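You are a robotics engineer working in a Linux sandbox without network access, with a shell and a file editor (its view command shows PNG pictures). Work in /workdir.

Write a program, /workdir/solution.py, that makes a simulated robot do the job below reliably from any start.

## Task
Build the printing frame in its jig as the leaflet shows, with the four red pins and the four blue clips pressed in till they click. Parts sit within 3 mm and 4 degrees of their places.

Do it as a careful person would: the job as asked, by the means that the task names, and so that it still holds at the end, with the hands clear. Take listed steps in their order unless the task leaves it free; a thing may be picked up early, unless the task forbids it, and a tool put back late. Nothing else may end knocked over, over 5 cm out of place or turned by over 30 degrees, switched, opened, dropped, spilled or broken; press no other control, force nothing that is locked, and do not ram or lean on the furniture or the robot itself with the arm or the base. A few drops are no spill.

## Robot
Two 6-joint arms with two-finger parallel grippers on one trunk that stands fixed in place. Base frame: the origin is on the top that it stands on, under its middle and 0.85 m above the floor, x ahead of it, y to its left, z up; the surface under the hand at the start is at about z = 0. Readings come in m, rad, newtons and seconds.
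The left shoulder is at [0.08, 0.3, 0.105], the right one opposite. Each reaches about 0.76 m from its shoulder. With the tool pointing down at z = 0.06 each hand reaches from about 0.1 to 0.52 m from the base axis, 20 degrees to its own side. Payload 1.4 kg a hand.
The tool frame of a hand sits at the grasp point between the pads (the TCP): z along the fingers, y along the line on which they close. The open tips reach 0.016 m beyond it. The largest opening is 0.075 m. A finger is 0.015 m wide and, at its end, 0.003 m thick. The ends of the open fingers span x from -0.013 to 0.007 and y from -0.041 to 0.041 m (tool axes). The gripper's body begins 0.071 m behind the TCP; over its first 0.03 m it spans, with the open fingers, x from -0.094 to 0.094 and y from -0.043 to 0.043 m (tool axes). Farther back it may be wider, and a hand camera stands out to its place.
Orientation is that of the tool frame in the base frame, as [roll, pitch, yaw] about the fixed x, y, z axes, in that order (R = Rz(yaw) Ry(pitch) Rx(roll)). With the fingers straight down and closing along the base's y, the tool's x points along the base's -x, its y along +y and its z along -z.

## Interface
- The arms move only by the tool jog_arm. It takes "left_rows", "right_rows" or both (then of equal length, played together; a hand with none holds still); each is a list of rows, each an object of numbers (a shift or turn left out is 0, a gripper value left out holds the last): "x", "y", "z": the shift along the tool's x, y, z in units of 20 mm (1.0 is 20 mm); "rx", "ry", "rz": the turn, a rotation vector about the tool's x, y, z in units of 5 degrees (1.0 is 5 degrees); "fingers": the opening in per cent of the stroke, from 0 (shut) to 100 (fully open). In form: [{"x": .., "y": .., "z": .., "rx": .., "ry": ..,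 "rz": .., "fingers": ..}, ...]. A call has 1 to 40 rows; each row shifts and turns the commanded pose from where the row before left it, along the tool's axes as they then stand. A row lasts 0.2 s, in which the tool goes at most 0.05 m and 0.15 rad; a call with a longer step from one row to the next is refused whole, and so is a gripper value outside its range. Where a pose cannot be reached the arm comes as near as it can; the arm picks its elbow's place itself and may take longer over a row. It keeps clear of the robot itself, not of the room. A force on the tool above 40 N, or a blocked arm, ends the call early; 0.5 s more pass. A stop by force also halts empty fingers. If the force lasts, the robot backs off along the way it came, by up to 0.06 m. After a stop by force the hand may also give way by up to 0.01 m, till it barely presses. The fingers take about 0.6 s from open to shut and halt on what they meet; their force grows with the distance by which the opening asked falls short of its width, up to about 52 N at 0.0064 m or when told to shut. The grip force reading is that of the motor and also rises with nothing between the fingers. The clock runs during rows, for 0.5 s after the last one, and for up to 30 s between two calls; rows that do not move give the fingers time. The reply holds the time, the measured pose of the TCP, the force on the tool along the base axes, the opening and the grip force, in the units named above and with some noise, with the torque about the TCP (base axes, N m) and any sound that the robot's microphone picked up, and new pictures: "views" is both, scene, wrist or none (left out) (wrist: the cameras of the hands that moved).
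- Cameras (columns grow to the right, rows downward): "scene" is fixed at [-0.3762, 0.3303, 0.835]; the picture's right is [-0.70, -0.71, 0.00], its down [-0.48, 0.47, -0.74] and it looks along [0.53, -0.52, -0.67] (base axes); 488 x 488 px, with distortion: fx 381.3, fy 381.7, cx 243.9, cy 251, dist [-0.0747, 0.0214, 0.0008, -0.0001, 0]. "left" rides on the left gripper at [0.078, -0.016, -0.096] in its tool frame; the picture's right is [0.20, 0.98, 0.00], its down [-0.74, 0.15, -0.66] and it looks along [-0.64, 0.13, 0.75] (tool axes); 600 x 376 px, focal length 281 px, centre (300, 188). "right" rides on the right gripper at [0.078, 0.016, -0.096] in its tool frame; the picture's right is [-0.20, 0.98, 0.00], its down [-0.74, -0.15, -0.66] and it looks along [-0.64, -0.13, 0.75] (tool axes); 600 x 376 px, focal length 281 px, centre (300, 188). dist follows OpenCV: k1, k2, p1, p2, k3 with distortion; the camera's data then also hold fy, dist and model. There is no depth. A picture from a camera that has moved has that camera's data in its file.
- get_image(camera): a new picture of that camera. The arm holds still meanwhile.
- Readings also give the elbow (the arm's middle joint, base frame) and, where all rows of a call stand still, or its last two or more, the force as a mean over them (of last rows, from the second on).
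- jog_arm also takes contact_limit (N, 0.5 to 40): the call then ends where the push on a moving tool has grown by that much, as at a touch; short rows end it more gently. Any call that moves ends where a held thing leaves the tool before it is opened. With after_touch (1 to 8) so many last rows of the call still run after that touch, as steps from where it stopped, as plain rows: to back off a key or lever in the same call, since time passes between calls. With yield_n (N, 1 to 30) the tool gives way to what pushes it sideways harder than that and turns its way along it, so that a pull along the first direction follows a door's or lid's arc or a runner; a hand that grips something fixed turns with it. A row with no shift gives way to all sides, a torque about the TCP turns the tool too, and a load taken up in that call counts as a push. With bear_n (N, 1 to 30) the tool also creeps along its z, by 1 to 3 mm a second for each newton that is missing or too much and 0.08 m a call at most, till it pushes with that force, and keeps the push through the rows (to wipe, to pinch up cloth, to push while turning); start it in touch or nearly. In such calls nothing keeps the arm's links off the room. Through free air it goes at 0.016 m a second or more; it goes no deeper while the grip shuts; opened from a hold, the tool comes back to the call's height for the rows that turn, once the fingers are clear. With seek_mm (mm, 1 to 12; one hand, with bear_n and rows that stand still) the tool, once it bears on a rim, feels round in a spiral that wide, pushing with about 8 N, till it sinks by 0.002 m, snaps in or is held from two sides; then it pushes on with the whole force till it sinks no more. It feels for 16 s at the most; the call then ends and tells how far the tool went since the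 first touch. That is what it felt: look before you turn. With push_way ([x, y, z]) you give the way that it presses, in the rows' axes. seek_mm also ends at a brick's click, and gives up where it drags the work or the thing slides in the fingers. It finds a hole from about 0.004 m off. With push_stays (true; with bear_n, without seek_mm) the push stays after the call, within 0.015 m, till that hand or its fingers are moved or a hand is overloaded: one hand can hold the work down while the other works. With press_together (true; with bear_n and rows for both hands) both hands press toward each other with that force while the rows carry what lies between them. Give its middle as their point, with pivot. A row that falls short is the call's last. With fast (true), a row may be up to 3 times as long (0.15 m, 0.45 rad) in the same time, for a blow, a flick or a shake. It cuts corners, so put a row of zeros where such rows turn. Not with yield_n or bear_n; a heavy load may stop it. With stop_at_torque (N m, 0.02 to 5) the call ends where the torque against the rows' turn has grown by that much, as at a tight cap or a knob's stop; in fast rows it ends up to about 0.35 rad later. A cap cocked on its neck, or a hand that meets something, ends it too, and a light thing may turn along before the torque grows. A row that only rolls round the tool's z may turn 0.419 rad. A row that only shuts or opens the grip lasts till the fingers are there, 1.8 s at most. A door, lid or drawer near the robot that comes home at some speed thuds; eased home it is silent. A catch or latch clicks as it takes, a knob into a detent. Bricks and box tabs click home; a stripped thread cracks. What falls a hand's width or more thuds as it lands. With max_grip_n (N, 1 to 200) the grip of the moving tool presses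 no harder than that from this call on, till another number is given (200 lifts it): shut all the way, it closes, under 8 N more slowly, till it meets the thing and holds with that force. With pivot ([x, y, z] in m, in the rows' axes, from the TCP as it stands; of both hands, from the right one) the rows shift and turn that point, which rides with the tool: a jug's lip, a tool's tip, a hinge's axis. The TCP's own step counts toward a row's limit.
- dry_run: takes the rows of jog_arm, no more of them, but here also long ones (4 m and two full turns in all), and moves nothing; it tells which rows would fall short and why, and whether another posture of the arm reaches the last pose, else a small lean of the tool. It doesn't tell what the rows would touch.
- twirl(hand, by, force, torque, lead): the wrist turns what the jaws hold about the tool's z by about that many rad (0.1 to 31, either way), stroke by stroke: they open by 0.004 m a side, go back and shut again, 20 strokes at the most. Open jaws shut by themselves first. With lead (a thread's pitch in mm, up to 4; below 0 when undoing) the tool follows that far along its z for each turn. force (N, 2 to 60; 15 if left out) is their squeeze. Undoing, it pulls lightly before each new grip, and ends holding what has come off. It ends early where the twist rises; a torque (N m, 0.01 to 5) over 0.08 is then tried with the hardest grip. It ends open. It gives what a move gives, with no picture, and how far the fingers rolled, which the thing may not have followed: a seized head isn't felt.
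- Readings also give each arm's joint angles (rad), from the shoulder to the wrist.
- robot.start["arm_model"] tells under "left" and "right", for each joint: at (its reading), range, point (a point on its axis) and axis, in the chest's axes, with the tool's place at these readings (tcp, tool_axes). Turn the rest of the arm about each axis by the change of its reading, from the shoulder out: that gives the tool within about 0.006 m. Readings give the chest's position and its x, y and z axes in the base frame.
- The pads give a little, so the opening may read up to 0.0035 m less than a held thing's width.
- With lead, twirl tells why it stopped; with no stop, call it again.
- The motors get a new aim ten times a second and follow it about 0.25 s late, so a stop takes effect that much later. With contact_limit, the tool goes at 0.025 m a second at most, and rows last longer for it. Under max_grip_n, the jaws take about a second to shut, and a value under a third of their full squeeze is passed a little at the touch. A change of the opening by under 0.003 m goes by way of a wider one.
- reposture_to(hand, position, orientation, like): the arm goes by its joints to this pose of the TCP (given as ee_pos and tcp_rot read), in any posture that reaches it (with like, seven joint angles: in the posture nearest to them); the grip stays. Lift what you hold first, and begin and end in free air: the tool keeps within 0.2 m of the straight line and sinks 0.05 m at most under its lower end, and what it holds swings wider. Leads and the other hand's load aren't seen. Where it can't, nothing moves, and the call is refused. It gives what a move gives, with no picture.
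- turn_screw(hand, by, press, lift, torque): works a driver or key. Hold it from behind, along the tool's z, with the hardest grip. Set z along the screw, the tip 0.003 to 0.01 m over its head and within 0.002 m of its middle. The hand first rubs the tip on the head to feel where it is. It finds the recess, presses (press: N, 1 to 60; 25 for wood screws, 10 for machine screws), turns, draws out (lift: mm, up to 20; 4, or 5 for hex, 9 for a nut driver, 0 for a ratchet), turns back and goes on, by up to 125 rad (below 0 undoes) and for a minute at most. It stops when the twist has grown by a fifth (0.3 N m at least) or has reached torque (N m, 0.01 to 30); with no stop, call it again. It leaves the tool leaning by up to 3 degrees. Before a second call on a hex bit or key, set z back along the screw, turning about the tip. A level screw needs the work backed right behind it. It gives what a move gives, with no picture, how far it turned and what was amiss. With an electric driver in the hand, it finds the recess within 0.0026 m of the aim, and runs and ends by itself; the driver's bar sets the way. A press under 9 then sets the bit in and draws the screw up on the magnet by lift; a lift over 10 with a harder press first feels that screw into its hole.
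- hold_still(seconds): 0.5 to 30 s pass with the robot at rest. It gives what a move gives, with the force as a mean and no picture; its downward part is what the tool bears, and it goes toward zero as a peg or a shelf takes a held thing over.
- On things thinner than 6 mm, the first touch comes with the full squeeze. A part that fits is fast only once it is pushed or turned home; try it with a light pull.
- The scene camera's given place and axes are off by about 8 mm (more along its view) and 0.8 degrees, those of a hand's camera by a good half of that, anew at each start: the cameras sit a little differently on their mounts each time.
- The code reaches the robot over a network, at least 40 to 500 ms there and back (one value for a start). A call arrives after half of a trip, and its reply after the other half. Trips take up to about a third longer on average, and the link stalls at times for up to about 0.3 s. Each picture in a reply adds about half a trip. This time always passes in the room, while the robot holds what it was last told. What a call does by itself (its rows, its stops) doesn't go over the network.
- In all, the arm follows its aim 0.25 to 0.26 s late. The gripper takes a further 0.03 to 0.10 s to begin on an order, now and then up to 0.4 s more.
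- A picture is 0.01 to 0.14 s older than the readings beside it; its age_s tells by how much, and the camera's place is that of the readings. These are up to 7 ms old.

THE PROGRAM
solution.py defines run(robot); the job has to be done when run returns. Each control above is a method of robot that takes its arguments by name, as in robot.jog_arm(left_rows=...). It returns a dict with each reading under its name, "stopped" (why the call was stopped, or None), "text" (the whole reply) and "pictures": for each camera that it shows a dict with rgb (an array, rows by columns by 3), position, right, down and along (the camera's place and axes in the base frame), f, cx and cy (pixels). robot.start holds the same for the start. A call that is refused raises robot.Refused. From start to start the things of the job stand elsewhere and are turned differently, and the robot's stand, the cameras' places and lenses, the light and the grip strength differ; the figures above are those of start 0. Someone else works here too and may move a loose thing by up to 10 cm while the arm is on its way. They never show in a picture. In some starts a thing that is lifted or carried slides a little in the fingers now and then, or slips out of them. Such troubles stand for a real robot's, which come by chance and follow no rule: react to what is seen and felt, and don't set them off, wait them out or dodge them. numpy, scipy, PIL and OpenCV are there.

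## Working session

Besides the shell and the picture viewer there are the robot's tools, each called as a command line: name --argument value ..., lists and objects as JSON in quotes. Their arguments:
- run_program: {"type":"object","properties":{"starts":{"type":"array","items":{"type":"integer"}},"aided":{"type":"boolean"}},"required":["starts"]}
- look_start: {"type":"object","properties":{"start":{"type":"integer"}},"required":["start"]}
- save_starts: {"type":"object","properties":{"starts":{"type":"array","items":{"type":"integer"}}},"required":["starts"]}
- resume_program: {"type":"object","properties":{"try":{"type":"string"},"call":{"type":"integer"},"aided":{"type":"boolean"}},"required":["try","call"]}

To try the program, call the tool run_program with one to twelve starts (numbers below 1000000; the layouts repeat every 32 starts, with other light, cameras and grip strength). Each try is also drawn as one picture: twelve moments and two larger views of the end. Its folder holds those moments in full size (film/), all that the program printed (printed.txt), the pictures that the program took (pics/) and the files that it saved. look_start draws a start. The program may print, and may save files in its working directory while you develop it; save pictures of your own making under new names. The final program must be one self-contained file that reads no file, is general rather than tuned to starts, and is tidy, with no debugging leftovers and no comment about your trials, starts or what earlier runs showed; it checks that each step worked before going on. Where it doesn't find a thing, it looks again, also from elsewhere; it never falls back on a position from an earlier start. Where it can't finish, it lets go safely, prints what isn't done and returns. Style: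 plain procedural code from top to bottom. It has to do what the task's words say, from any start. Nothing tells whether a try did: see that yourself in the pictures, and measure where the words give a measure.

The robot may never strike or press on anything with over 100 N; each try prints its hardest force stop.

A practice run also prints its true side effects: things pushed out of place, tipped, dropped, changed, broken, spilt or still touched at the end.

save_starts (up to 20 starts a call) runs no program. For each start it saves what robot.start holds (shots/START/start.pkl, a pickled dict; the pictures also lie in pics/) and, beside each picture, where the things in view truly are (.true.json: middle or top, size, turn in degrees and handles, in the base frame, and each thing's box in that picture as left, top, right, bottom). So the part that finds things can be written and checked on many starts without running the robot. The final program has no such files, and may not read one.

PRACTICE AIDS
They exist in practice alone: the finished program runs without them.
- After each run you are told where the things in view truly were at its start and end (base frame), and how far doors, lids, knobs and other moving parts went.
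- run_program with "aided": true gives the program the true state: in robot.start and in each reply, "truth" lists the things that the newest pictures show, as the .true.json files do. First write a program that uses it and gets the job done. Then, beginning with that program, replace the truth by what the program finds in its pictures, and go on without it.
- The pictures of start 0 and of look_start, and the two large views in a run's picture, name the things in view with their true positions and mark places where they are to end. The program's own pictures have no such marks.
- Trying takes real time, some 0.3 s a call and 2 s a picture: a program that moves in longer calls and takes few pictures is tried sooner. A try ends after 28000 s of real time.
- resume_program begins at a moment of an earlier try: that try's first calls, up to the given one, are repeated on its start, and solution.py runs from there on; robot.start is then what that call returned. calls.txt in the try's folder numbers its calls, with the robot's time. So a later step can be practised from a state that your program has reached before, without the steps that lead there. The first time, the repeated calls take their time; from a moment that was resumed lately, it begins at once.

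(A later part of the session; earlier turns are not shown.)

```bash
cd /workdir && cat src/00_head.py src/10_shapes.py src/20_arms.py
```

```text
"""Builds the printing frame in its jig: long bars, short bars, pins, mesh panel, clips.

The arms' readings are some degrees off, so each arm first calibrates itself and its camera
on the jig. Parts are found by colour, measured by fitting their edges in the hand cameras,
and measured again in the fingers before they are set down.

Poses are 4 x 4 matrices in the base frame, lengths are in metres unless MM is beside them.
A part's own frame has x along it, y toward its rebate and z up from its underside.
"""
import contextlib
import itertools
from types import SimpleNamespace

import cv2
import numpy as np
from scipy.optimize import linear_sum_assignment
from scipy.spatial import ConvexHull
from scipy.spatial.transform import Rotation

MM = 0.001
DEG = np.pi / 180


class Stuck(Exception):
    """A step failed for good."""


# ---------------------------------------------------------------- poses

def pose(shift=(0, 0, 0), turn=(0, 0, 0)):
    result = np.eye(4)
    result[:3, :3] = cv2.Rodrigues(np.array(turn, float))[0]
    result[:3, 3] = shift
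    return result


def flat_pose(x, y, z, yaw=0.0):
    return pose((x, y, z), (0, 0, yaw))


def inverse(frame):
    result = np.eye(4)
    result[:3, :3] = frame[:3, :3].T
    result[:3, 3] = -frame[:3, 3] @ frame[:3, :3]
    return result


def between(start, end):
    """Shift and turn from one pose to another, in the axes of the first."""
    step = inverse(start) @ end
    return np.r_[step[:3, 3], Rotation.from_matrix(step[:3, :3]).as_rotvec()]


def nudged(frame, step):
    return frame @ pose(step[:3], step[3:6])


def raised(frame, height):
    return pose((0, 0, height)) @ frame


def placed(frame, points):
    """Points of a frame as its parent has them, for one or many poses of the frame."""
    if frame.ndim == 2:
        return np.asarray(points, float) @ frame[:3, :3].T + frame[:3, 3]
    return points @ np.swapaxes(frame[..., :3, :3], -1, -2) + frame[..., None, :3, 3]


def yaw_of(frame):
    return np.arctan2(frame[1, 0], frame[0, 0])


def levelled(frame, height):
    return flat_pose(*frame[:2, 3], height, yaw_of(frame))


def tilt_of(frame):
    return np.arccos(np.clip(frame[2, 2], -1, 1))


def length(vector):
    return np.linalg.norm(vector, axis=-1)


# ---------------------------------------------------------------- shapes

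def box(x0, x1, y0, y1, z0, z1):
    return np.sort(np.array([(x0, y0, z0), (x1, y1, z1)], float), axis=0) * MM


def box_corners(block):
    return np.array(list(itertools.product(*block.T)))


def lathe(x, y, profile, sides=36):
    """Points of an upright round body, from (height, radius) pairs."""
    angles = np.arange(sides) * 2 * np.pi / sides
    return np.array([(x + r * np.cos(a), y + r * np.sin(a), z)
                     for z, r in profile for a in angles]) * MM


def walls_of(points):
    """The planes that bound a convex body, as rows (normal, offset)."""
    return np.unique(ConvexHull(points).equations.round(6), axis=0)


def within(points, blocks):
    return np.any([((points > b[0]) & (points < b[1])).all(1) for b in blocks], axis=0)


def face_rims(blocks, pitch):
    """Samples on the rims of the open faces of joined boxes: point, way into the face, normal."""
    axes, samples, hair = np.eye(3), [], 0.1 * MM
    for block, (up, across, along), top, side in itertools.product(
            blocks, itertools.permutations(range(3)), (0, 1), (0, 1)):
        count = max(1, round((block[1, along] - block[0, along]) / pitch))
        points = np.zeros((count, 3))
        points[:, up], points[:, across] = block[top, up], block[side, across]
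        points[:, along] = np.linspace(block[0, along], block[1, along], 2 * count + 1)[1::2]
        normal, inward = axes[up] * (2 * top - 1), axes[across] * (1 - 2 * side)
        covered = within(points + hair * (normal + inward), blocks)
        goes_on = within(points - hair * (normal + inward), blocks)
        walled = within(points + hair * (normal - inward), blocks)
        samples += [(p, inward, normal) for p in points[~covered & (walled | ~goes_on)]]
    return samples


def hole_rim(x, y, z, radius, up, count=20):
    ways = lathe(0, 0, [(0, 1)], count) / MM
    return [((np.array([x, y, z]) + radius * way) * MM, way, np.array([0, 0, up])) for way in ways]


def make_shape(key, blocks=(), rims=(), dots=(), rounds=(), bodies=()):
    """key weighs red, green and blue so that the part's faces outshine what is round them.
    dots are the rims of small spots of another colour, rounds are bodies that are known by their outline."""
    bodies = [box_corners(b) for b in blocks] + list(bodies)
    corners, rims = np.vstack(bodies), np.array([*rims, *dots]).reshape(-1, 3, 3)
    shape = SimpleNamespace(key=key, rims=rims, is_dot=np.arange(len(rims))[::-1] < len(dots), rounds=rounds,
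                            bodies=bodies, solids=[walls_of(body) for body in bodies], corners=corners,
                            skin=np.vstack([corners, rims[::5, 0]]), middle=(corners.min(0) + corners.max(0)) / 2,
                            size=length(np.ptp(corners, axis=0)) / 2)
    shape.pieces = [(shape, np.eye(4))]
    return shape


PLATE, STOP_TOP, BAR_HEIGHT, LAP, REBATE_FLOOR, PEG_TOP = 16, 25, 24, 12, 20, 33
PEGS = [(x, 3.3) for x in (-68, -32, 32, 68)]
PIN_SHAFT = [(0, 2.1), (4, 3.9), (22, 3.9)]
PIN_HEAD = [(22, 8.2), (23, 8.9), (32, 8.9), (33, 8.2)]
SIGNS = list(itertools.product((1, -1), repeat=2))


def jig_shape():
    stops, rims = [], []
    for sx, sy in SIGNS:
        for (x0, x1, y0, y1), ramp_side in (((133.5, 141, 71.5, 111), (sx, 0, 0)),
                                            ((90, 131, 103.5, 111), (0, sy, 0)),
                                            ((65.5, 94, 58.5, 66.5), (0, -sy, 0))):
            stops.append(box(sx * x0, sx * x1, sy * y0, sy * y1, PLATE, STOP_TOP))
            rims += [r for r in face_rims(stops[-1:], 3 * MM)
                     if r[2][2] > 0 and r[1] @ ramp_side < 0.5]
    return make_shape((1, 1, 1), stops + [box(-145, 145, -115, 115, 0, PLATE)], rims)


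def plate_shape():
    blocks = [box(-145, 145, -115, 115, 0, PLATE)]
    return make_shape((2, -1, -1), blocks, face_rims(blocks, 8 * MM))


def rack_shape():
    blocks = [box(-100, 100, -15, 15, 0, 24)]
    holes = [rim for x in (-75, -25, 25, 75) for rim in hole_rim(x, 0, 24, 4.4, 1, 12)]
    return make_shape((1, 0, -1), blocks, face_rims(blocks, 4 * MM) + holes)


def long_bar_shape():
    blocks = [box(-130, 130, -15, 15, 0, LAP), box(-99.4, 99.4, -15, 15, LAP, REBATE_FLOOR),
              box(-99.4, 99.4, -15, 8.8, REBATE_FLOOR, BAR_HEIGHT)]
    rims = face_rims(blocks, 3 * MM)
    for x in (-115, 115):
        rims += hole_rim(x, 0, LAP, 4.5, 1) + hole_rim(x, 0, 0, 4.5, -1)
    return make_shape((1, 0, -1), blocks, rims, [rim for x, y in PEGS for rim in hole_rim(x, y, PEG_TOP, 1.8, 1, 12)],
                      bodies=[lathe(x, y, [(BAR_HEIGHT, 2.8), (PEG_TOP, 1.6)], 6) for x, y in PEGS])


def short_bar_shape():
    blocks = [box(-69.4, 69.4, -15, 15, 0, REBATE_FLOOR), box(-69.4, 69.4, -15, 8.8, REBATE_FLOOR, BAR_HEIGHT),
              box(69.4, 100, -15, 15, LAP, BAR_HEIGHT), box(-69.4, -100, -15, 15, LAP, BAR_HEIGHT)]
    rims = face_rims(blocks, 3 * MM)
    for x in (-85, 85):
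        rims += hole_rim(x, 0, BAR_HEIGHT, 4.5, 1) + hole_rim(x, 0, LAP, 4.5, -1)
    return make_shape((1, 0, -1), blocks, rims)


def mesh_shape():
    rim = [box(-98, 98, 61 * s, 75 * s, 0, 4) for s in (1, -1)]
    rim += [box(91 * s, 105 * s, -68, 68, 0, 4) for s in (1, -1)]
    rim += [box(91 * s, 103.2 * s, -29.5, 29.5, 4, 15) for s in (1, -1)]
    return make_shape((0, 0, 1), rim + [box(-91, 91, -61, 61, 0.5, 1)], face_rims(rim, 4 * MM))


def clip_shape():
    """Its rounded edges make it look a little smaller than 60 x 22 x 10 mm."""
    blocks = [box(-29.83, 29.83, -10.83, 10.83, 0.17, 9.83)]
    rims = face_rims(blocks, 2 * MM)
    for x in (-18, 18):
        rims += hole_rim(x, 0, 9.83, 3.5, 1) + hole_rim(x, 0, 0.17, 3.5, -1)
    return make_shape((-1, 0, 1), blocks, rims)


def pin_shape():
    top = [(point, -outward, up) for point, outward, up in hole_rim(0, 0, 32.6, 8.55, 1, 24)]
    return make_shape((1, -1, 0), rims=top, rounds=[lathe(0, 0, PIN_SHAFT), lathe(0, 0, PIN_HEAD)],
                      bodies=[lathe(0, 0, PIN_SHAFT, 12), lathe(0, 0, PIN_HEAD, 18)])


SHAPES = {"jig": jig_shape(), "plate": plate_shape(), "pin rack": rack_shape(),
          "long bar": long_bar_shape(), "short bar": short_bar_shape(), "mesh": mesh_shape(),
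          "clip": clip_shape(), "pin": pin_shape()}
BOARD = 8 * MM


def places(turns, spots):
    return [flat_pose(0, 0, PLATE * MM, turn * DEG) @ pose(np.multiply(spot, MM)) for turn in turns for spot in spots]


# Where the parts belong, in the jig's axes and in the leaflet's order. Once pinned, the frame is one body.
PLACES = {"long bar": places((0, 180), [(0, -85, 0)]),
          "short bar": places((90, 270), [(0, -115, 0)]),
          "pin": places((0, 180), [(-115, -85, 2), (115, -85, 2)]),
          "mesh": places([0], [(0, 0, REBATE_FLOOR)]),
          "clip": places((0, 180), [(x, -85 + PEGS[0][1], BAR_HEIGHT) for x in (-50, 50)])}
IN_FRAME = ("long bar", "short bar", "pin")
SHAPES["frame"] = SimpleNamespace(pieces=[(SHAPES[kind], place) for kind in IN_FRAME for place in PLACES[kind]])

# Colours as hue, the hue's leeway, least and most saturation, and the chroma that counts in full.
BROWN, WOOD, GREEN = (10, 22, 0.13, 0.6, 8), (36, 11, 0.3, 0.8, 30), (125, 55, 0.05, 0.3, 4)
BLUE, RED, YELLOW = (223, 13, 0.35, 1.1, 140), (0, 13, 0.45, 1.1, 130), (50, 9, 0.5, 1.1, 60)


def kind_facts(count, colour, patch, levels, leaning):
    """How many there are, the patch that they show from above and how high over the ground,
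    and how far they may lean about x and y."""
    return SimpleNamespace(count=count, colour=colour, patch=np.array(patch) * MM, levels=np.array(levels) * MM,
                           doubt=np.r_[6 * MM, 6 * MM, 5 * MM, leaning, 0.1])


KINDS = {"long bar": kind_facts(2, WOOD, (260, 30), [20], (0.15, 0.03)),
         "pin rack": kind_facts(1, WOOD, (200, 30), [24], (0.002, 0.002)),
         "short bar": kind_facts(2, WOOD, (200, 30), [22], (0.15, 0.03)),
         "pin": kind_facts(4, RED, (18, 18), [29, 9], (0.2, 0.2)),
         "mesh": kind_facts(1, YELLOW, (182, 122), [4], (0.03, 0.03)),
         "clip": kind_facts(4, BLUE, (60, 22), [9], (0.2, 0.12))}


def new_part(kind, frame):
    """seat is the place in the frame that the part has been put in, if any; home tells that it is done."""
    return SimpleNamespace(kind=kind, shape=SHAPES[kind], pose=frame, seat=None, home=False, failures=0)


def middle(part):
    return placed(part.pose, part.shape.middle)
# ---------------------------------------------------------------- the arms' geometry

JOINT_RANGE = np.array([(-2.5, -1.5, 0.42, -1.52, 0.3, -2.045), (2.5, 2.0, 3.0, 1.52, 2.84, 2.045)])
JOINT_AXES = np.array([(0, 0, 1), (0, 1, 0), (0, 1, 0), (0, 1, 0), (-1, 0, 0), (0, 0, 1)])
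FOOT, SHOULDER, UPPER_ARM, FOREARM = (0.06, 0.3), (0.02, 0, 0.105), 0.264, (-0.06, 0, 0.245)
WRIST, TCP, HAND_WEIGHT_AT = 0.074, (0.044, 0, 0.1663), (-0.035, 0, -0.09)
HAND_BALLS = np.array([(-23, 0, -38, 93), (97, -23, -83, 38), (-32, 0, -71, 105)]) * MM


def links(arm, joints):
    """The frame of each joint and, last, of the tool, in an arm without errors, for one or many postures."""
    steps = np.tile(np.eye(4), (*joints.shape[:-1], 7, 1, 1))
    steps[..., :3, 3] = (FOOT[0], FOOT[1] * arm.side, 0), SHOULDER, (0, 0, UPPER_ARM), FOREARM, (0, 0, WRIST), (0, 0, 0), TCP
    turns = JOINT_AXES * (joints - (0, 0, 0, 0, np.pi / 2, 0))[..., None]
    steps[..., :6, :3, :3] = Rotation.from_rotvec(turns.reshape(-1, 3)).as_matrix().reshape(*joints.shape, 3, 3)
    return np.array(list(itertools.accumulate(np.moveaxis(steps, -3, 0), np.matmul)))


def jacobian(frames, point):
    axes = np.einsum("jab,jb->ja", frames[:6, :3, :3], JOINT_AXES)
    return np.vstack([np.cross(axes, point - frames[:6, :3, 3]).T, axes.T])


def plain_joints(arm, tool):
    """Joint angles of an arm without errors for one or many tool poses; nan out of reach."""
    wrist = tool[..., :3, 3] - tool[..., :3, :3] @ TCP - (FOOT[0], FOOT[1] * arm.side, 0)
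    swing = np.arctan2(wrist[..., 1], wrist[..., 0])
    cos, sin = np.cos(swing)[..., None], np.sin(swing)[..., None]
    outward, sideways = cos * tool[..., 0, :3] + sin * tool[..., 1, :3], cos * tool[..., 1, :3] - sin * tool[..., 0, :3]
    pitch = np.arctan2(outward[..., 2], tool[..., 2, 2]) % (2 * np.pi)
    out = length(wrist[..., :2]) - SHOULDER[0] - WRIST * np.sin(pitch)
    up = wrist[..., 2] - SHOULDER[2] - WRIST * np.cos(pitch)
    forearm = length(FOREARM)
    with np.errstate(invalid="ignore"):
        bend = np.arccos((out ** 2 + up ** 2 - UPPER_ARM ** 2 - forearm ** 2) / (2 * UPPER_ARM * forearm))
    shoulder = np.arctan2(out, up) - np.arctan2(forearm * np.sin(bend), UPPER_ARM + forearm * np.cos(bend))
    elbow = bend - np.arctan2(FOREARM[0], FOREARM[2])
    return np.stack([swing, shoulder, elbow, pitch - shoulder - elbow,
                     np.arccos(np.clip(-sideways[..., 2], -1, 1)),
                     np.arctan2(sideways[..., 0], sideways[..., 1])], axis=-1)


# What the readings miss, as usual value and spread: the foot's pose, the joints' zeros, their sag
# per metre of the hand's lever, their play, and the camera's pose on its mount.
AT_FOOT, ZERO, SAG, PLAY, MOUNT = (slice(k, k + 6) for k in range(0, 30, 6))
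USUAL_ERRORS = np.array([(0, 0, 0, 0, -13, 0), (0, 0, 0, 0, 0, 0), (0, 22, 0, 120, 75, 4),
                         (-2.7, -1.2, 0, -1.3, -2.8, -1.8), (0, 0, 0, 0, 0, 0)]).ravel() * 1e-3
ERROR_SPREAD = np.array([(14, 14, 3, 5, 6, 1), (12, 10, 10, 45, 45, 45), (0.1, 6, 12, 25, 20, 5),
                         (0.4, 0.4, 0.4, 0.4, 0.4, 0.4), (3, 3, 7, 5, 5, 5)]).ravel() * 1e-3


def levers(arm, angles):
    """The lever of the hand's weight about each joint."""
    frames = links(arm, angles)
    return -jacobian(frames, placed(frames[-1], HAND_WEIGHT_AT))[2]


def joint_errors(arm, errors, readings, way):
    """What the readings lack of the true angles; way tells how each joint last turned."""
    return errors[ZERO] + errors[SAG] * levers(arm, readings + errors[ZERO]) + errors[PLAY] * way


def foot_error(arm, errors):
    foot = pose((FOOT[0], FOOT[1] * arm.side, 0))
    return nudged(foot, errors[AT_FOOT]) @ inverse(foot)


def foot_of(arm):
    return np.array([FOOT[0], FOOT[1] * arm.side, 0]) + arm.errors[AT_FOOT][:3]


def true_tool(arm, errors, readings, way):
    return foot_error(arm, errors) @ links(arm, readings + joint_errors(arm, errors, readings, way))[-1]


def tool_of(arm):
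    return true_tool(arm, arm.errors, arm.readings, arm.way)


def angles_of(arm):
    return arm.readings + joint_errors(arm, arm.errors, arm.readings, arm.way)


def angles_for(arm, tool):
    return plain_joints(arm, inverse(foot_error(arm, arm.errors)) @ tool)


def tool_at(arm, angles):
    return foot_error(arm, arm.errors) @ links(arm, angles)[-1]


def joint_room(arm, angles):
    """How far the tightest joint is from the end of its range; below zero out of reach."""
    readings = angles - arm.errors[ZERO]
    room = np.minimum(readings - JOINT_RANGE[0], JOINT_RANGE[1] - readings).min(-1)
    return np.nan_to_num(room, nan=-1.0)


def body_room(arm, angles):
    """About how far the hand is from where the robot halts it before a foot, a shoulder or the trunk."""
    centres = placed(links(arm, np.nan_to_num(angles) - arm.errors[ZERO])[-1], HAND_BALLS[:, :3] * (1, arm.side, 1))
    x, y, z = np.moveaxis(centres, -1, 0)
    aside, shoulder_top = np.abs(np.abs(y) - FOOT[1]), np.where(y * arm.side > 0, 0.097, 0.4)
    foot, shoulder = (length(np.clip(np.stack(beyond, -1), 0, None)) for beyond in (
        (np.abs(x - 0.049) - 0.013, aside - 0.08, z - 0.038), (np.abs(x - 0.056), aside, z - shoulder_top)))
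    return (np.min([foot, shoulder - 0.032, np.hypot(x + 0.007, y) + 0.006], 0) - HAND_BALLS[:, 3]).min(-1)


# ---------------------------------------------------------------- the hand's shape

STROKE, TIP = 75 * MM, 15 * MM
FINGER = np.array([(15, -3, 7.7, 2.5), (-13, -22, 8.2, 6.5), (-50, -46, 8.5, 25), (-64, -50, 9, 25)])
HAND_BODY = [box(-94, 12, -45, 45, -170, -64), box(12, 94, -35, 35, -125, -78)]


def finger_parts(gap):
    """Corners of the fingers' convex pieces in the tool frame, from FINGER's cuts (z, x, x, thickness)."""
    cuts = [np.array([(x, y, z) for x in (near, far) for y in (0, thick)]) * MM + (0, gap / 2, 0)
            for z, far, near, thick in FINGER]
    return [np.vstack(pair) * (1, side, 1) for pair in zip(cuts, cuts[1:]) for side in (1, -1)]


def finger_cut(z):
    return [np.interp(-z, -FINGER[:, 0], column) for column in FINGER.T[1:]]


def finger_skin():
    """Points on the shut fingers, and the side toward which each opens."""
    points = []
    for z in np.r_[15:-13:-4, -13:-65:-10]:
        far, near, thick = finger_cut(z)
        points += [(x, y, z) for x in np.linspace(far, near, 4) for y in (0, thick)]
    return np.vstack([points, np.multiply(points, (1, -1, 1))]) * MM, np.repeat([1, -1], len(points))


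def body_skin(margin=6 * MM):
    points = []
    for low, high in HAND_BODY:
        grid = np.array(list(itertools.product(*map(np.linspace, low - margin, high + margin, (8, 7, 3)))))
        points.append(grid[~within(grid, [(low, high)]) & (grid[:, 2] > low[2]) | (grid[:, 2] > high[2])])
    return np.vstack(points)


(FINGER_SKIN, FINGER_SIDE), BODY_SKIN = finger_skin(), body_skin()


def hand_skin(gaps):
    """Points on the hand in the tool frame, for one or many openings."""
    sides = np.r_[FINGER_SIDE, np.zeros(len(BODY_SKIN))][:, None] * (0, 0.5, 0)
    return np.vstack([FINGER_SKIN, BODY_SKIN]) + np.multiply.outer(gaps, sides)


def lowest(frames, points):
    """Height of the lowest of these points, for one or many poses of their frame."""
    return (frames[..., 2, :3] @ points.T).min(-1) + frames[..., 2, 3]
```

```bash
cd /workdir && cat src/22_room.py src/25_motion.py src/30_edges.py
```

```text
# ---------------------------------------------------------------- maps of heights

WORK_AREA = np.array([(-0.04, -0.92), (0.76, 0.56)])
MAP_X, MAP_Y = np.meshgrid(*(np.arange(low, high - MM / 2, MM) for low, high in WORK_AREA.T), indexing="ij")


def cells(points):
    index = np.rint((points[..., :2] - WORK_AREA[0]) / MM).astype(int)
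    return tuple(np.clip(index[..., k], 0, MAP_X.shape[k] - 1) for k in (0, 1))


def widened(heights, millimetres):
    return cv2.dilate(heights, cv2.getStructuringElement(cv2.MORPH_ELLIPSE, (2 * millimetres + 1,) * 2))


def walls_round(jig_place, arms):
    """Heights of the robot's trunk and feet, and of the leaflet and ink that stand behind the jig."""
    heights = np.clip(4 * (MAP_X - jig_place[0] - 0.24), 0, 0.3) * (MAP_Y > jig_place[1] - 0.12)
    for x, y, _ in map(foot_of, arms):
        heights[(np.abs(MAP_X - x) < 0.04) & (np.abs(MAP_Y - y) < 0.103)] = 0.024
        heights[np.hypot(MAP_X - x, MAP_Y - y) < 0.06] = 0.6
    heights[np.hypot(MAP_X, MAP_Y) < 0.05] = 0.6
    return np.float32(np.where(heights > 0, heights, -3 * MM))


def relief(parts):
    heights = np.full(MAP_X.shape, -1, np.float32)
    for body in sorted((placed(part.pose, b) for part in parts for b in part.shape.bodies), key=lambda b: b[:, 2].max()):
        outline = cv2.convexHull(np.int32((body[:, 1::-1] - WORK_AREA[0, ::-1]) / MM * 16))
        cv2.fillConvexPoly(heights, outline, float(body[:, 2].max()), shift=4)
    return heights


def clash(heights, frames, points):
    """How deep the deepest point lies under the map, for one or many poses of the points' frame."""
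    world = placed(frames, points)
    return (heights[cells(world)] - world[..., 2]).max(-1)
# ---------------------------------------------------------------- moving

FRICTION = np.array([8, 2.5, 13, 21, 18, 15.5]) * 1e-3
FRICTION_PER_LEVER = np.array([0, 66, 18, 0, 0, 0]) * 1e-3
DROOP_PER_LEVER = np.array([0, -9, -13, 0, -38, 0]) * 1e-3
STIFFNESS = np.array([80, 80, 80, 10, 10, 10])
SMALLEST_TURN = np.array([0.8, 0.8, 0.8, 1.5, 1.5, 2.5]) * 1e-3
CLEAR_HEIGHT, CARRY_HEIGHT = 80 * MM, 66 * MM


def tool_reading(arm, reply):
    turn = Rotation.from_euler("xyz", reply[arm.name + "_tcp_rot"])
    return pose(reply[arm.name + "_ee_pos"], turn.as_rotvec())


def camera_reading(picture):
    turn = Rotation.from_matrix(np.column_stack([picture[k] for k in ("right", "down", "along")]))
    return pose(picture["position"], turn.as_rotvec())


def take_readings(arm, reply):
    arm.reply = reply
    arm.readings = plain_joints(arm, tool_reading(arm, reply))
    arm.gap = reply[arm.name + "_finger_gap"]
    arm.sounds += str(reply.get("heard") or "")
    arm.picture = (reply.get("pictures") or {}).get(arm.name)


def new_arm(robot, name):
    """aim is the joints' command, bias what it needs beyond their friction, load what the hand holds."""
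    arm = SimpleNamespace(robot=robot, name=name, side=1 if name == "left" else -1, errors=USUAL_ERRORS.copy(),
                          way=np.zeros(6), bias=np.zeros(6), load=None, grip=None, planned_grip=None,
                          picked_at=None, sounds="", parked=False, walls=None, setbacks=[])
    take_readings(arm, robot.start)
    arm.mount = inverse(tool_reading(arm, robot.start)) @ camera_reading(robot.start["pictures"][name])
    regain(arm)
    return arm


def lead(arm, angles):
    """How far the aim has to be ahead of the joints for them to go on turning."""
    lever = levers(arm, angles)
    return arm.bias + DROOP_PER_LEVER * lever + arm.way * (FRICTION + FRICTION_PER_LEVER * np.abs(lever))


def regain(arm):
    """Sets the command to where the arm stands, when it is not known."""
    reply, arm.aim = arm.reply, arm.readings
    try:
        take_readings(arm, arm.robot.reposture_to(hand=arm.name, position=reply[arm.name + "_ee_pos"],
                                                  orientation=reply[arm.name + "_tcp_rot"],
                                                  like=reply[arm.name + "_joint angles"]))
    except arm.robot.Refused:
        arm.aim = arm.readings + lead(arm, arm.readings)


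def send(arm, aims, opening=None, picture=False, rest=1, **options):
    """Plays joint aims as rows, one row each unless the step is too long. Raises Stuck if they are cut short."""
    rows, frame, arm.parked = [], links(arm, arm.aim)[-1], False
    for begin, end in zip([arm.aim, *aims], aims):
        halves = np.array([links(arm, aim)[-1] for aim in np.linspace(begin, end, 3)])
        step = np.abs([between(*halves[:2]), between(*halves[1:])]).max(0) * 2
        for aim in np.linspace(begin, end, int(max(length(step[:3]) / 0.04, length(step[3:]) / 0.125)) + 2)[1:]:
            step, frame = between(frame, links(arm, aim)[-1]), links(arm, aim)[-1]
            rows.append(dict(zip(("x", "y", "z", "rx", "ry", "rz"), np.r_[step[:3] / 0.02, step[3:] / (5 * DEG)].tolist())))
    rows += [{"x": 0} for _ in range(rest)]
    if opening is not None:
        rows[0]["fingers"] = float(np.clip(100 * opening / STROKE, 0, 100))
    for first in range(0, len(rows), 40):
        views = "wrist" if picture and first + 40 >= len(rows) else "none"
        take_readings(arm, arm.robot.jog_arm(**{arm.name + "_rows": rows[first:first + 40]}, views=views, **options))
        trouble = arm.reply["stopped"] or ("short by" in arm.reply["text"] and "it could not follow")
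        if trouble:
            harmless = not (arm.reply["stopped"] or len(aims) or picture)
            regain(arm)
            if not harmless:
                raise Stuck(f"the {arm.name} arm was stopped: {trouble}")
    arm.aim = aims[-1] if len(aims) else arm.aim


def drive(arm, path, free=True, **options):
    """Takes the joints through these true angles, each aimed ahead by its friction.

    A free move is one that should touch nothing: its error goes into the bias.
    """
    aims, here, turned = [arm.aim], angles_of(arm), np.zeros(6, bool)
    for angles in path:
        turning = np.abs(angles - here) > SMALLEST_TURN
        arm.way, here = np.where(turning, np.sign(angles - here), arm.way), np.where(turning, angles, here)
        readings = here - joint_errors(arm, arm.errors, here - arm.errors[ZERO], arm.way)
        aims.append(np.where(turning, np.clip(readings + lead(arm, here), *JOINT_RANGE), aims[-1]))
        turned |= turning
    send(arm, aims[1:], **options)
    if free:
        arm.bias = np.clip(arm.bias + 0.25 * turned * np.clip(here - angles_of(arm), -0.015, 0.015), -0.02, 0.02)


def eased(count):
    return (1 - np.cos(np.linspace(0, np.pi, count + 1)[1:])) / 2


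def line(arm, begin, end, pace=12 * MM):
    """True angles along the straight line between two tool poses, as far as it can be reached."""
    step = between(begin, end)
    way = max(length(step[:3]), 0.2 * length(step[3:]))
    if way < 0.1 * MM:
        return []
    path = angles_for(arm, np.array([nudged(begin, step * share) for share in eased(int(way / pace) + 2)]))
    return list(itertools.takewhile(lambda angles: np.isfinite(angles).all(), path))


def miss(arm, tool):
    """How far the worst point of the load, or else of the fingertips, is from where this tool pose would have it.
    Height counts half."""
    points = placed(arm.grip, arm.load.shape.corners) if arm.load else box_corners(box(-15, 15, -15, 15, 0, 15))
    return length((placed(tool, points) - placed(tool_of(arm), points)) * (1, 1, 0.5)).max()


def settle(arm, tool, within, tries, free=True):
    for _ in range(tries):
        if miss(arm, tool) < within:
            break
        drive(arm, line(arm, tool_of(arm), tool, 6 * MM), free)


def arrive(arm, tool, path, leeway, free=True, **options):
    """Follows a path to a tool pose and makes sure that the hand has got there."""
    drive(arm, path, free, **options)
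    settle(arm, tool, 1.2 * MM, 3, free)
    if miss(arm, tool) > leeway:
        raise Stuck(f"something is in the way of the {arm.name} hand")


def bulk(arm):
    """Points on the hand and on what it holds, in the tool frame."""
    points = hand_skin(arm.gap)
    return np.vstack([points, placed(arm.grip, arm.load.shape.skin)]) if arm.load else points


def lifted_clear(arm, angles, points, height):
    """These angles, or the like with the tool raised until none of the points is under that height."""
    for _ in range(30):
        tool = tool_at(arm, angles)
        lack = height - lowest(tool, points)
        if lack < 0.5 * MM:
            break
        higher = angles_for(arm, raised(tool, min(lack, 10 * MM)))
        angles = higher if joint_room(arm, higher) > 0.02 else angles - (0, 0.02, 0, 0, 0, 0)
    return angles


def crossing(arm, begin, end, points, height):
    """A way between two postures above that height, bowed in or out as far as the walls and the robot's body ask."""
    shares = eased(int(np.abs((end - begin) * (2, 2, 2, 1, 1, 1)).max() / (0.07 if arm.load else 0.1)) + 2)[:, None]
    walls, tried = widened(arm.walls, 12), []
    for bow in (0, -0.2, 0.2, -0.4, 0.4, -0.7):
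        path = begin + (end - begin) * shares + bow * np.sin(np.pi * shares) * (0, 1, -1.35, 0.35, 0, 0)
        path = np.array([lifted_clear(arm, angles, points, height) for angles in path])
        depth = np.maximum(clash(walls, tool_at(arm, path), points), 15 * MM - body_room(arm, path))
        tried.append((np.clip(depth, 0, 0.03).sum() + 0.05 * abs(bow), list(path)))
        if depth.max() < 0:
            break
    return min(tried, key=lambda t: t[0])[1]


def travel(arm, tool, **options):
    """Up, across and down to a tool pose."""
    points, goal = bulk(arm), angles_for(arm, tool)
    if joint_room(arm, goal) < 0:
        raise Stuck(f"the {arm.name} arm cannot reach")
    height = CARRY_HEIGHT if arm.load else CLEAR_HEIGHT
    begin, end = (lifted_clear(arm, angles, points, height) for angles in (angles_of(arm), goal))
    path = line(arm, tool_of(arm), tool_at(arm, begin), 20 * MM) + crossing(arm, begin, end, points, height)
    drive(arm, path + line(arm, tool_at(arm, end), tool), **options)


def park(arm):
    if not arm.parked:
        travel(arm, tool_at(arm, np.array([1.3 * arm.side, 0.1, 1.35, 1.3, np.pi / 2, 0])))
        arm.parked = True


def make_way(job, arm):
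    """Parks the other arm. A stop of one arm also resets the command of the parked one."""
    for other in job.arms:
        if other is not arm:
            park(other)
    if arm.parked:
        regain(arm)
# ---------------------------------------------------------------- fitting shapes to pictures

def project(view, points):
    """Pixel (as an array index) and depth of points in the base frame."""
    local = (points - view.camera[:3, 3]) @ view.camera[:3, :3]
    depth = np.maximum(local[..., 2], 1e-3)
    return local[..., :2] / depth[..., None] * view.focal + view.centre, depth


def in_picture(view, pixels, border):
    size = np.array(view.rgb.shape[1::-1])
    return ((pixels > border) & (pixels < size - 1 - border)).all(-1)


def sample(image, pixels):
    grid = pixels.astype(np.float32)
    return np.float32(cv2.remap(image, grid[..., 0], grid[..., 1], cv2.INTER_LINEAR, borderMode=cv2.BORDER_REPLICATE))


def hidden(eye, points, frame, solids, grow):
    """Which points lie behind one of the convex solids, each grown by so much."""
    back = inverse(frame)
    eye, rays = placed(back, eye), placed(back, points) - placed(back, eye)
    result = np.zeros(len(points), bool)
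    for walls in solids:
        slope = rays @ walls[:, :3].T + 1e-12
        reach = (grow - walls[:, 3] - walls[:, :3] @ eye) / slope
        enter = np.where(slope < 0, reach, 0).max(1)
        result |= enter < np.where(slope > 0, reach, 1).min(1)
    return result


def round_outline(view, frame, body):
    """Points on a round body's outline, with the outline's direction, in the body's frame."""
    pixels, _ = project(view, placed(frame, body))
    ring = cv2.convexHull(pixels.astype(np.float32), returnPoints=False)[:, 0]
    loop = np.r_[ring, ring[0]]
    way = np.r_[0, np.cumsum(length(np.diff(pixels[loop], axis=0)))]
    marks = np.linspace(0, way[-1], int(np.clip(way[-1] / 3, 10, 60)), endpoint=False)
    points, ahead, behind = (np.column_stack([np.interp(marks + lead, way, c, period=way[-1]) for c in body[loop].T])
                             for lead in (0, 0.7, -0.7))
    return points, ahead - behind, body.mean(0) - points


def visible_edges(view, shape, frame, others):
    """Edge samples that the view should show: points in the part's frame, normals in the picture,
    the change of colour that is expected along these, and whether they run across the part.

    On the outline that change is toward the part's own colour; within it, upper faces are the brighter ones.
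    """
    eye = view.camera[:3, 3]
    points, inward, normals = shape.rims.transpose(1, 0, 2)
    sight, along = placed(inverse(frame), eye) - points, np.cross(normals, inward)
    facing = ((normals * sight).sum(1) > 0.12 * length(sight)) & ~(shape.is_dot & (length(sight) > 0.2))
    groups = [[values[facing] for values in (points, along, inward, normals @ frame[2, :3] > 0.6,
                                             shape.is_dot, shape.is_dot | (np.abs(along[:, 0]) < 0.999))]]
    for number, body in enumerate(shape.rounds):
        points, along, inward = round_outline(view, frame, body)
        groups.append([points, along, inward, *(np.full(len(points), flag) for flag in (False, False, number > 0))])
    points, along, inward, upward, is_dot, across = (np.concatenate(values) for values in zip(*groups))
    world = placed(frame, points)
    pixels, depth = project(view, world)
    along, inward = (project(view, placed(frame, points + w / (length(w)[:, None] + 1e-12) * 1e-4))[0] - pixels
                     for w in (along, inward))
    normals = along[:, ::-1] * (1, -1) / (length(along)[:, None] + 1e-12)
    normals *= np.sign((normals * inward).sum(1))[:, None]
    seen = in_picture(view, pixels, 3) & (depth > 0.03)
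    seen[seen] = ~hidden(eye, world[seen], frame, shape.solids, -0.1 * MM)
    seen[seen] = ~hidden(eye, world[seen], view.tool, view.hand, 1.2 * MM)
    near = [other for other in others if length(middle(other) - frame[:3, 3]) < other.shape.size + shape.size + 0.05]
    for other in near:
        seen[seen] = ~hidden(eye, world[seen], other.pose, other.shape.solids, -0.1 * MM)
    beyond = placed(view.camera, np.c_[(pixels - normals - view.centre) / view.focal, np.ones(len(points))])[seen]
    inner = np.zeros(len(points), bool)
    for other_pose, solids in [(frame, shape.solids)] + [(o.pose, o.shape.solids) for o in near if o.shape.key == shape.key]:
        inner[seen] |= hidden(eye, beyond, other_pose, solids, 0)
    used = seen & (~inner | upward)
    keys = np.where((inner & ~is_dot)[used, None], (1, 1, 1), shape.key)
    return points[used], normals[used], keys / length(keys)[:, None], across[used]


def edges_of_pieces(view, shape, frame, others):
    """The visible edges of all of a shape's pieces, in the shape's frame."""
    pieces, edges = [SimpleNamespace(shape=piece, pose=frame @ offset) for piece, offset in shape.pieces], []
    for piece, (_, offset) in zip(pieces, shape.pieces):
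        points, *rest = visible_edges(view, piece.shape, piece.pose, [*(p for p in pieces if p is not piece), *others])
        edges.append((placed(offset, points), *rest))
    return [np.concatenate(values) for values in zip(*edges)]


def find_edges(view, pixels, normals, keys, reach):
    """How far along each normal the nearest strong change of the expected kind lies, in pixels,
    its trust (0 to 1), and how much of it is a rise in brightness (-1 to 1)."""
    steps = np.arange(-np.ceil(reach) - 1.5, np.ceil(reach) + 1.6, 0.5)
    line = pixels[:, None] + normals[:, None] * steps[:, None]
    side = normals[:, None, ::-1] * (1, -1)
    profile = sum(sample(view.rgb, line + s * side) for s in (-1.2, 0, 1.2)) / 3
    change, steps = (profile[:, 4:] - profile[:, :-4]) / 2, steps[2:-2]
    rise, wanted = length(change), np.einsum("nsc,nc->ns", change, keys)
    shade = np.sqrt(np.clip(160 / (profile[:, 2:-2].max(2) + 1), 1, 3))
    worth = np.minimum(rise, 5 * wanted) * shade
    peak = (rise[:, 1:-1] >= rise[:, :-2]) & (rise[:, 1:-1] > rise[:, 2:])
    score = np.where(peak, np.sqrt(np.clip(worth[:, 1:-1], 0, 40)), 0) * np.exp(-(steps[1:-1] / reach) ** 2)
    rows, best = np.arange(len(rise)), score.argmax(1) + 1
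    before, top, after = (rise[rows, best + k] for k in (-1, 0, 1))
    fine = np.clip((after - before) / np.maximum(2 * top - before - after, 1e-3) / 2, -0.5, 0.5)
    trust = np.clip((worth[rows, best] - 3) / 7, 0, 1) * (score.max(1) > 0)
    return steps[best] + 0.5 * fine, trust, change[rows, best].mean(1) * 3 ** 0.5 / (top + 1e-3)


def edge_terms(view, frame, edges, shift, reach):
    """Misfit of each edge sample, its trust, and its slopes: for a step of the part, glare, a shift of the picture."""
    points, normals, keys, _ = edges
    pixels, depth = project(view, placed(frame, points))
    misfit, trust, brighter = find_edges(view, pixels + shift, normals, keys, reach)
    lean = -(normals * (pixels - view.centre)).sum(1)
    pull = np.c_[normals * view.focal, lean] / depth[:, None] @ view.camera[:3, :3].T @ frame[:3, :3]
    return misfit + normals @ shift, trust, np.c_[pull, np.cross(points, pull), -brighter], normals


def fit(shape, views, guess, doubt, reach=8, others=()):
    """Fits a shape's edges to the views. doubt is the spread round the guess, in the shape's axes or as columns.

    The result has the pose, its information matrix, the number of edge samples that were found
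    where they belong (hits) and their share of those that should show, along and across (quality). Several views may
    each be shifted by their slack, as the camera's pose is not known exactly.
    """
    frame, step = guess, np.zeros(7 + 2 * len(views))
    slacks = [view.slack if len(views) > 1 else 0.001 for view in views]
    prior = np.diag(1 / np.r_[np.ones(6), 0.3, np.repeat(slacks, 2)] ** 2)
    prior[:6, :6] = np.linalg.inv(doubt @ doubt.T if doubt.ndim == 2 else np.diag(doubt ** 2))
    for turn, width in enumerate(np.r_[np.geomspace(max(reach, 2), 2, 5), 2, 2]):
        if turn % 2 == 0:
            edges = [edges_of_pieces(view, shape, frame, others) for view in views]
        terms = []
        for k, view in enumerate(views):
            if len(edges[k][0]):
                misfit, trust, slope, normals = edge_terms(view, frame, edges[k], step[7 + 2 * k:9 + 2 * k], width)
                terms.append((misfit, trust, np.c_[slope, np.kron(np.eye(len(views))[k], normals)]))
        if not terms:
            return SimpleNamespace(pose=guess, information=np.zeros((6, 6)), hits=0, quality=0.0)
        misfit, trust, slope = (np.concatenate(t) for t in zip(*terms))
        step[:6] = 0
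        pull = prior[:, :6] @ between(frame, guess)
        for scale in width * np.array([0.8, 0.5, 0.3, 0.25]):
            weight = trust / (1 + ((misfit - slope @ step) / scale) ** 2) ** 2 / (0.5 * width) ** 2
            information = slope.T @ (slope * weight[:, None])
            step = np.linalg.solve(information + prior, slope.T @ (weight * misfit) + pull)
        frame = nudged(frame, step)
    hit, across = trust * (np.abs(misfit - slope @ step) < 0.9), np.concatenate([e[3] for e in edges])
    quality = np.sqrt(np.prod([(hit[group].sum() + 3 * hit.mean()) / (group.sum() + 3) for group in (across, ~across)]))
    shared = information[:6, 6:] @ np.linalg.solve((information + prior)[6:, 6:], information[6:, :6])
    return SimpleNamespace(pose=frame, information=information[:6, :6] - shared, hits=hit.sum(), quality=quality)
```

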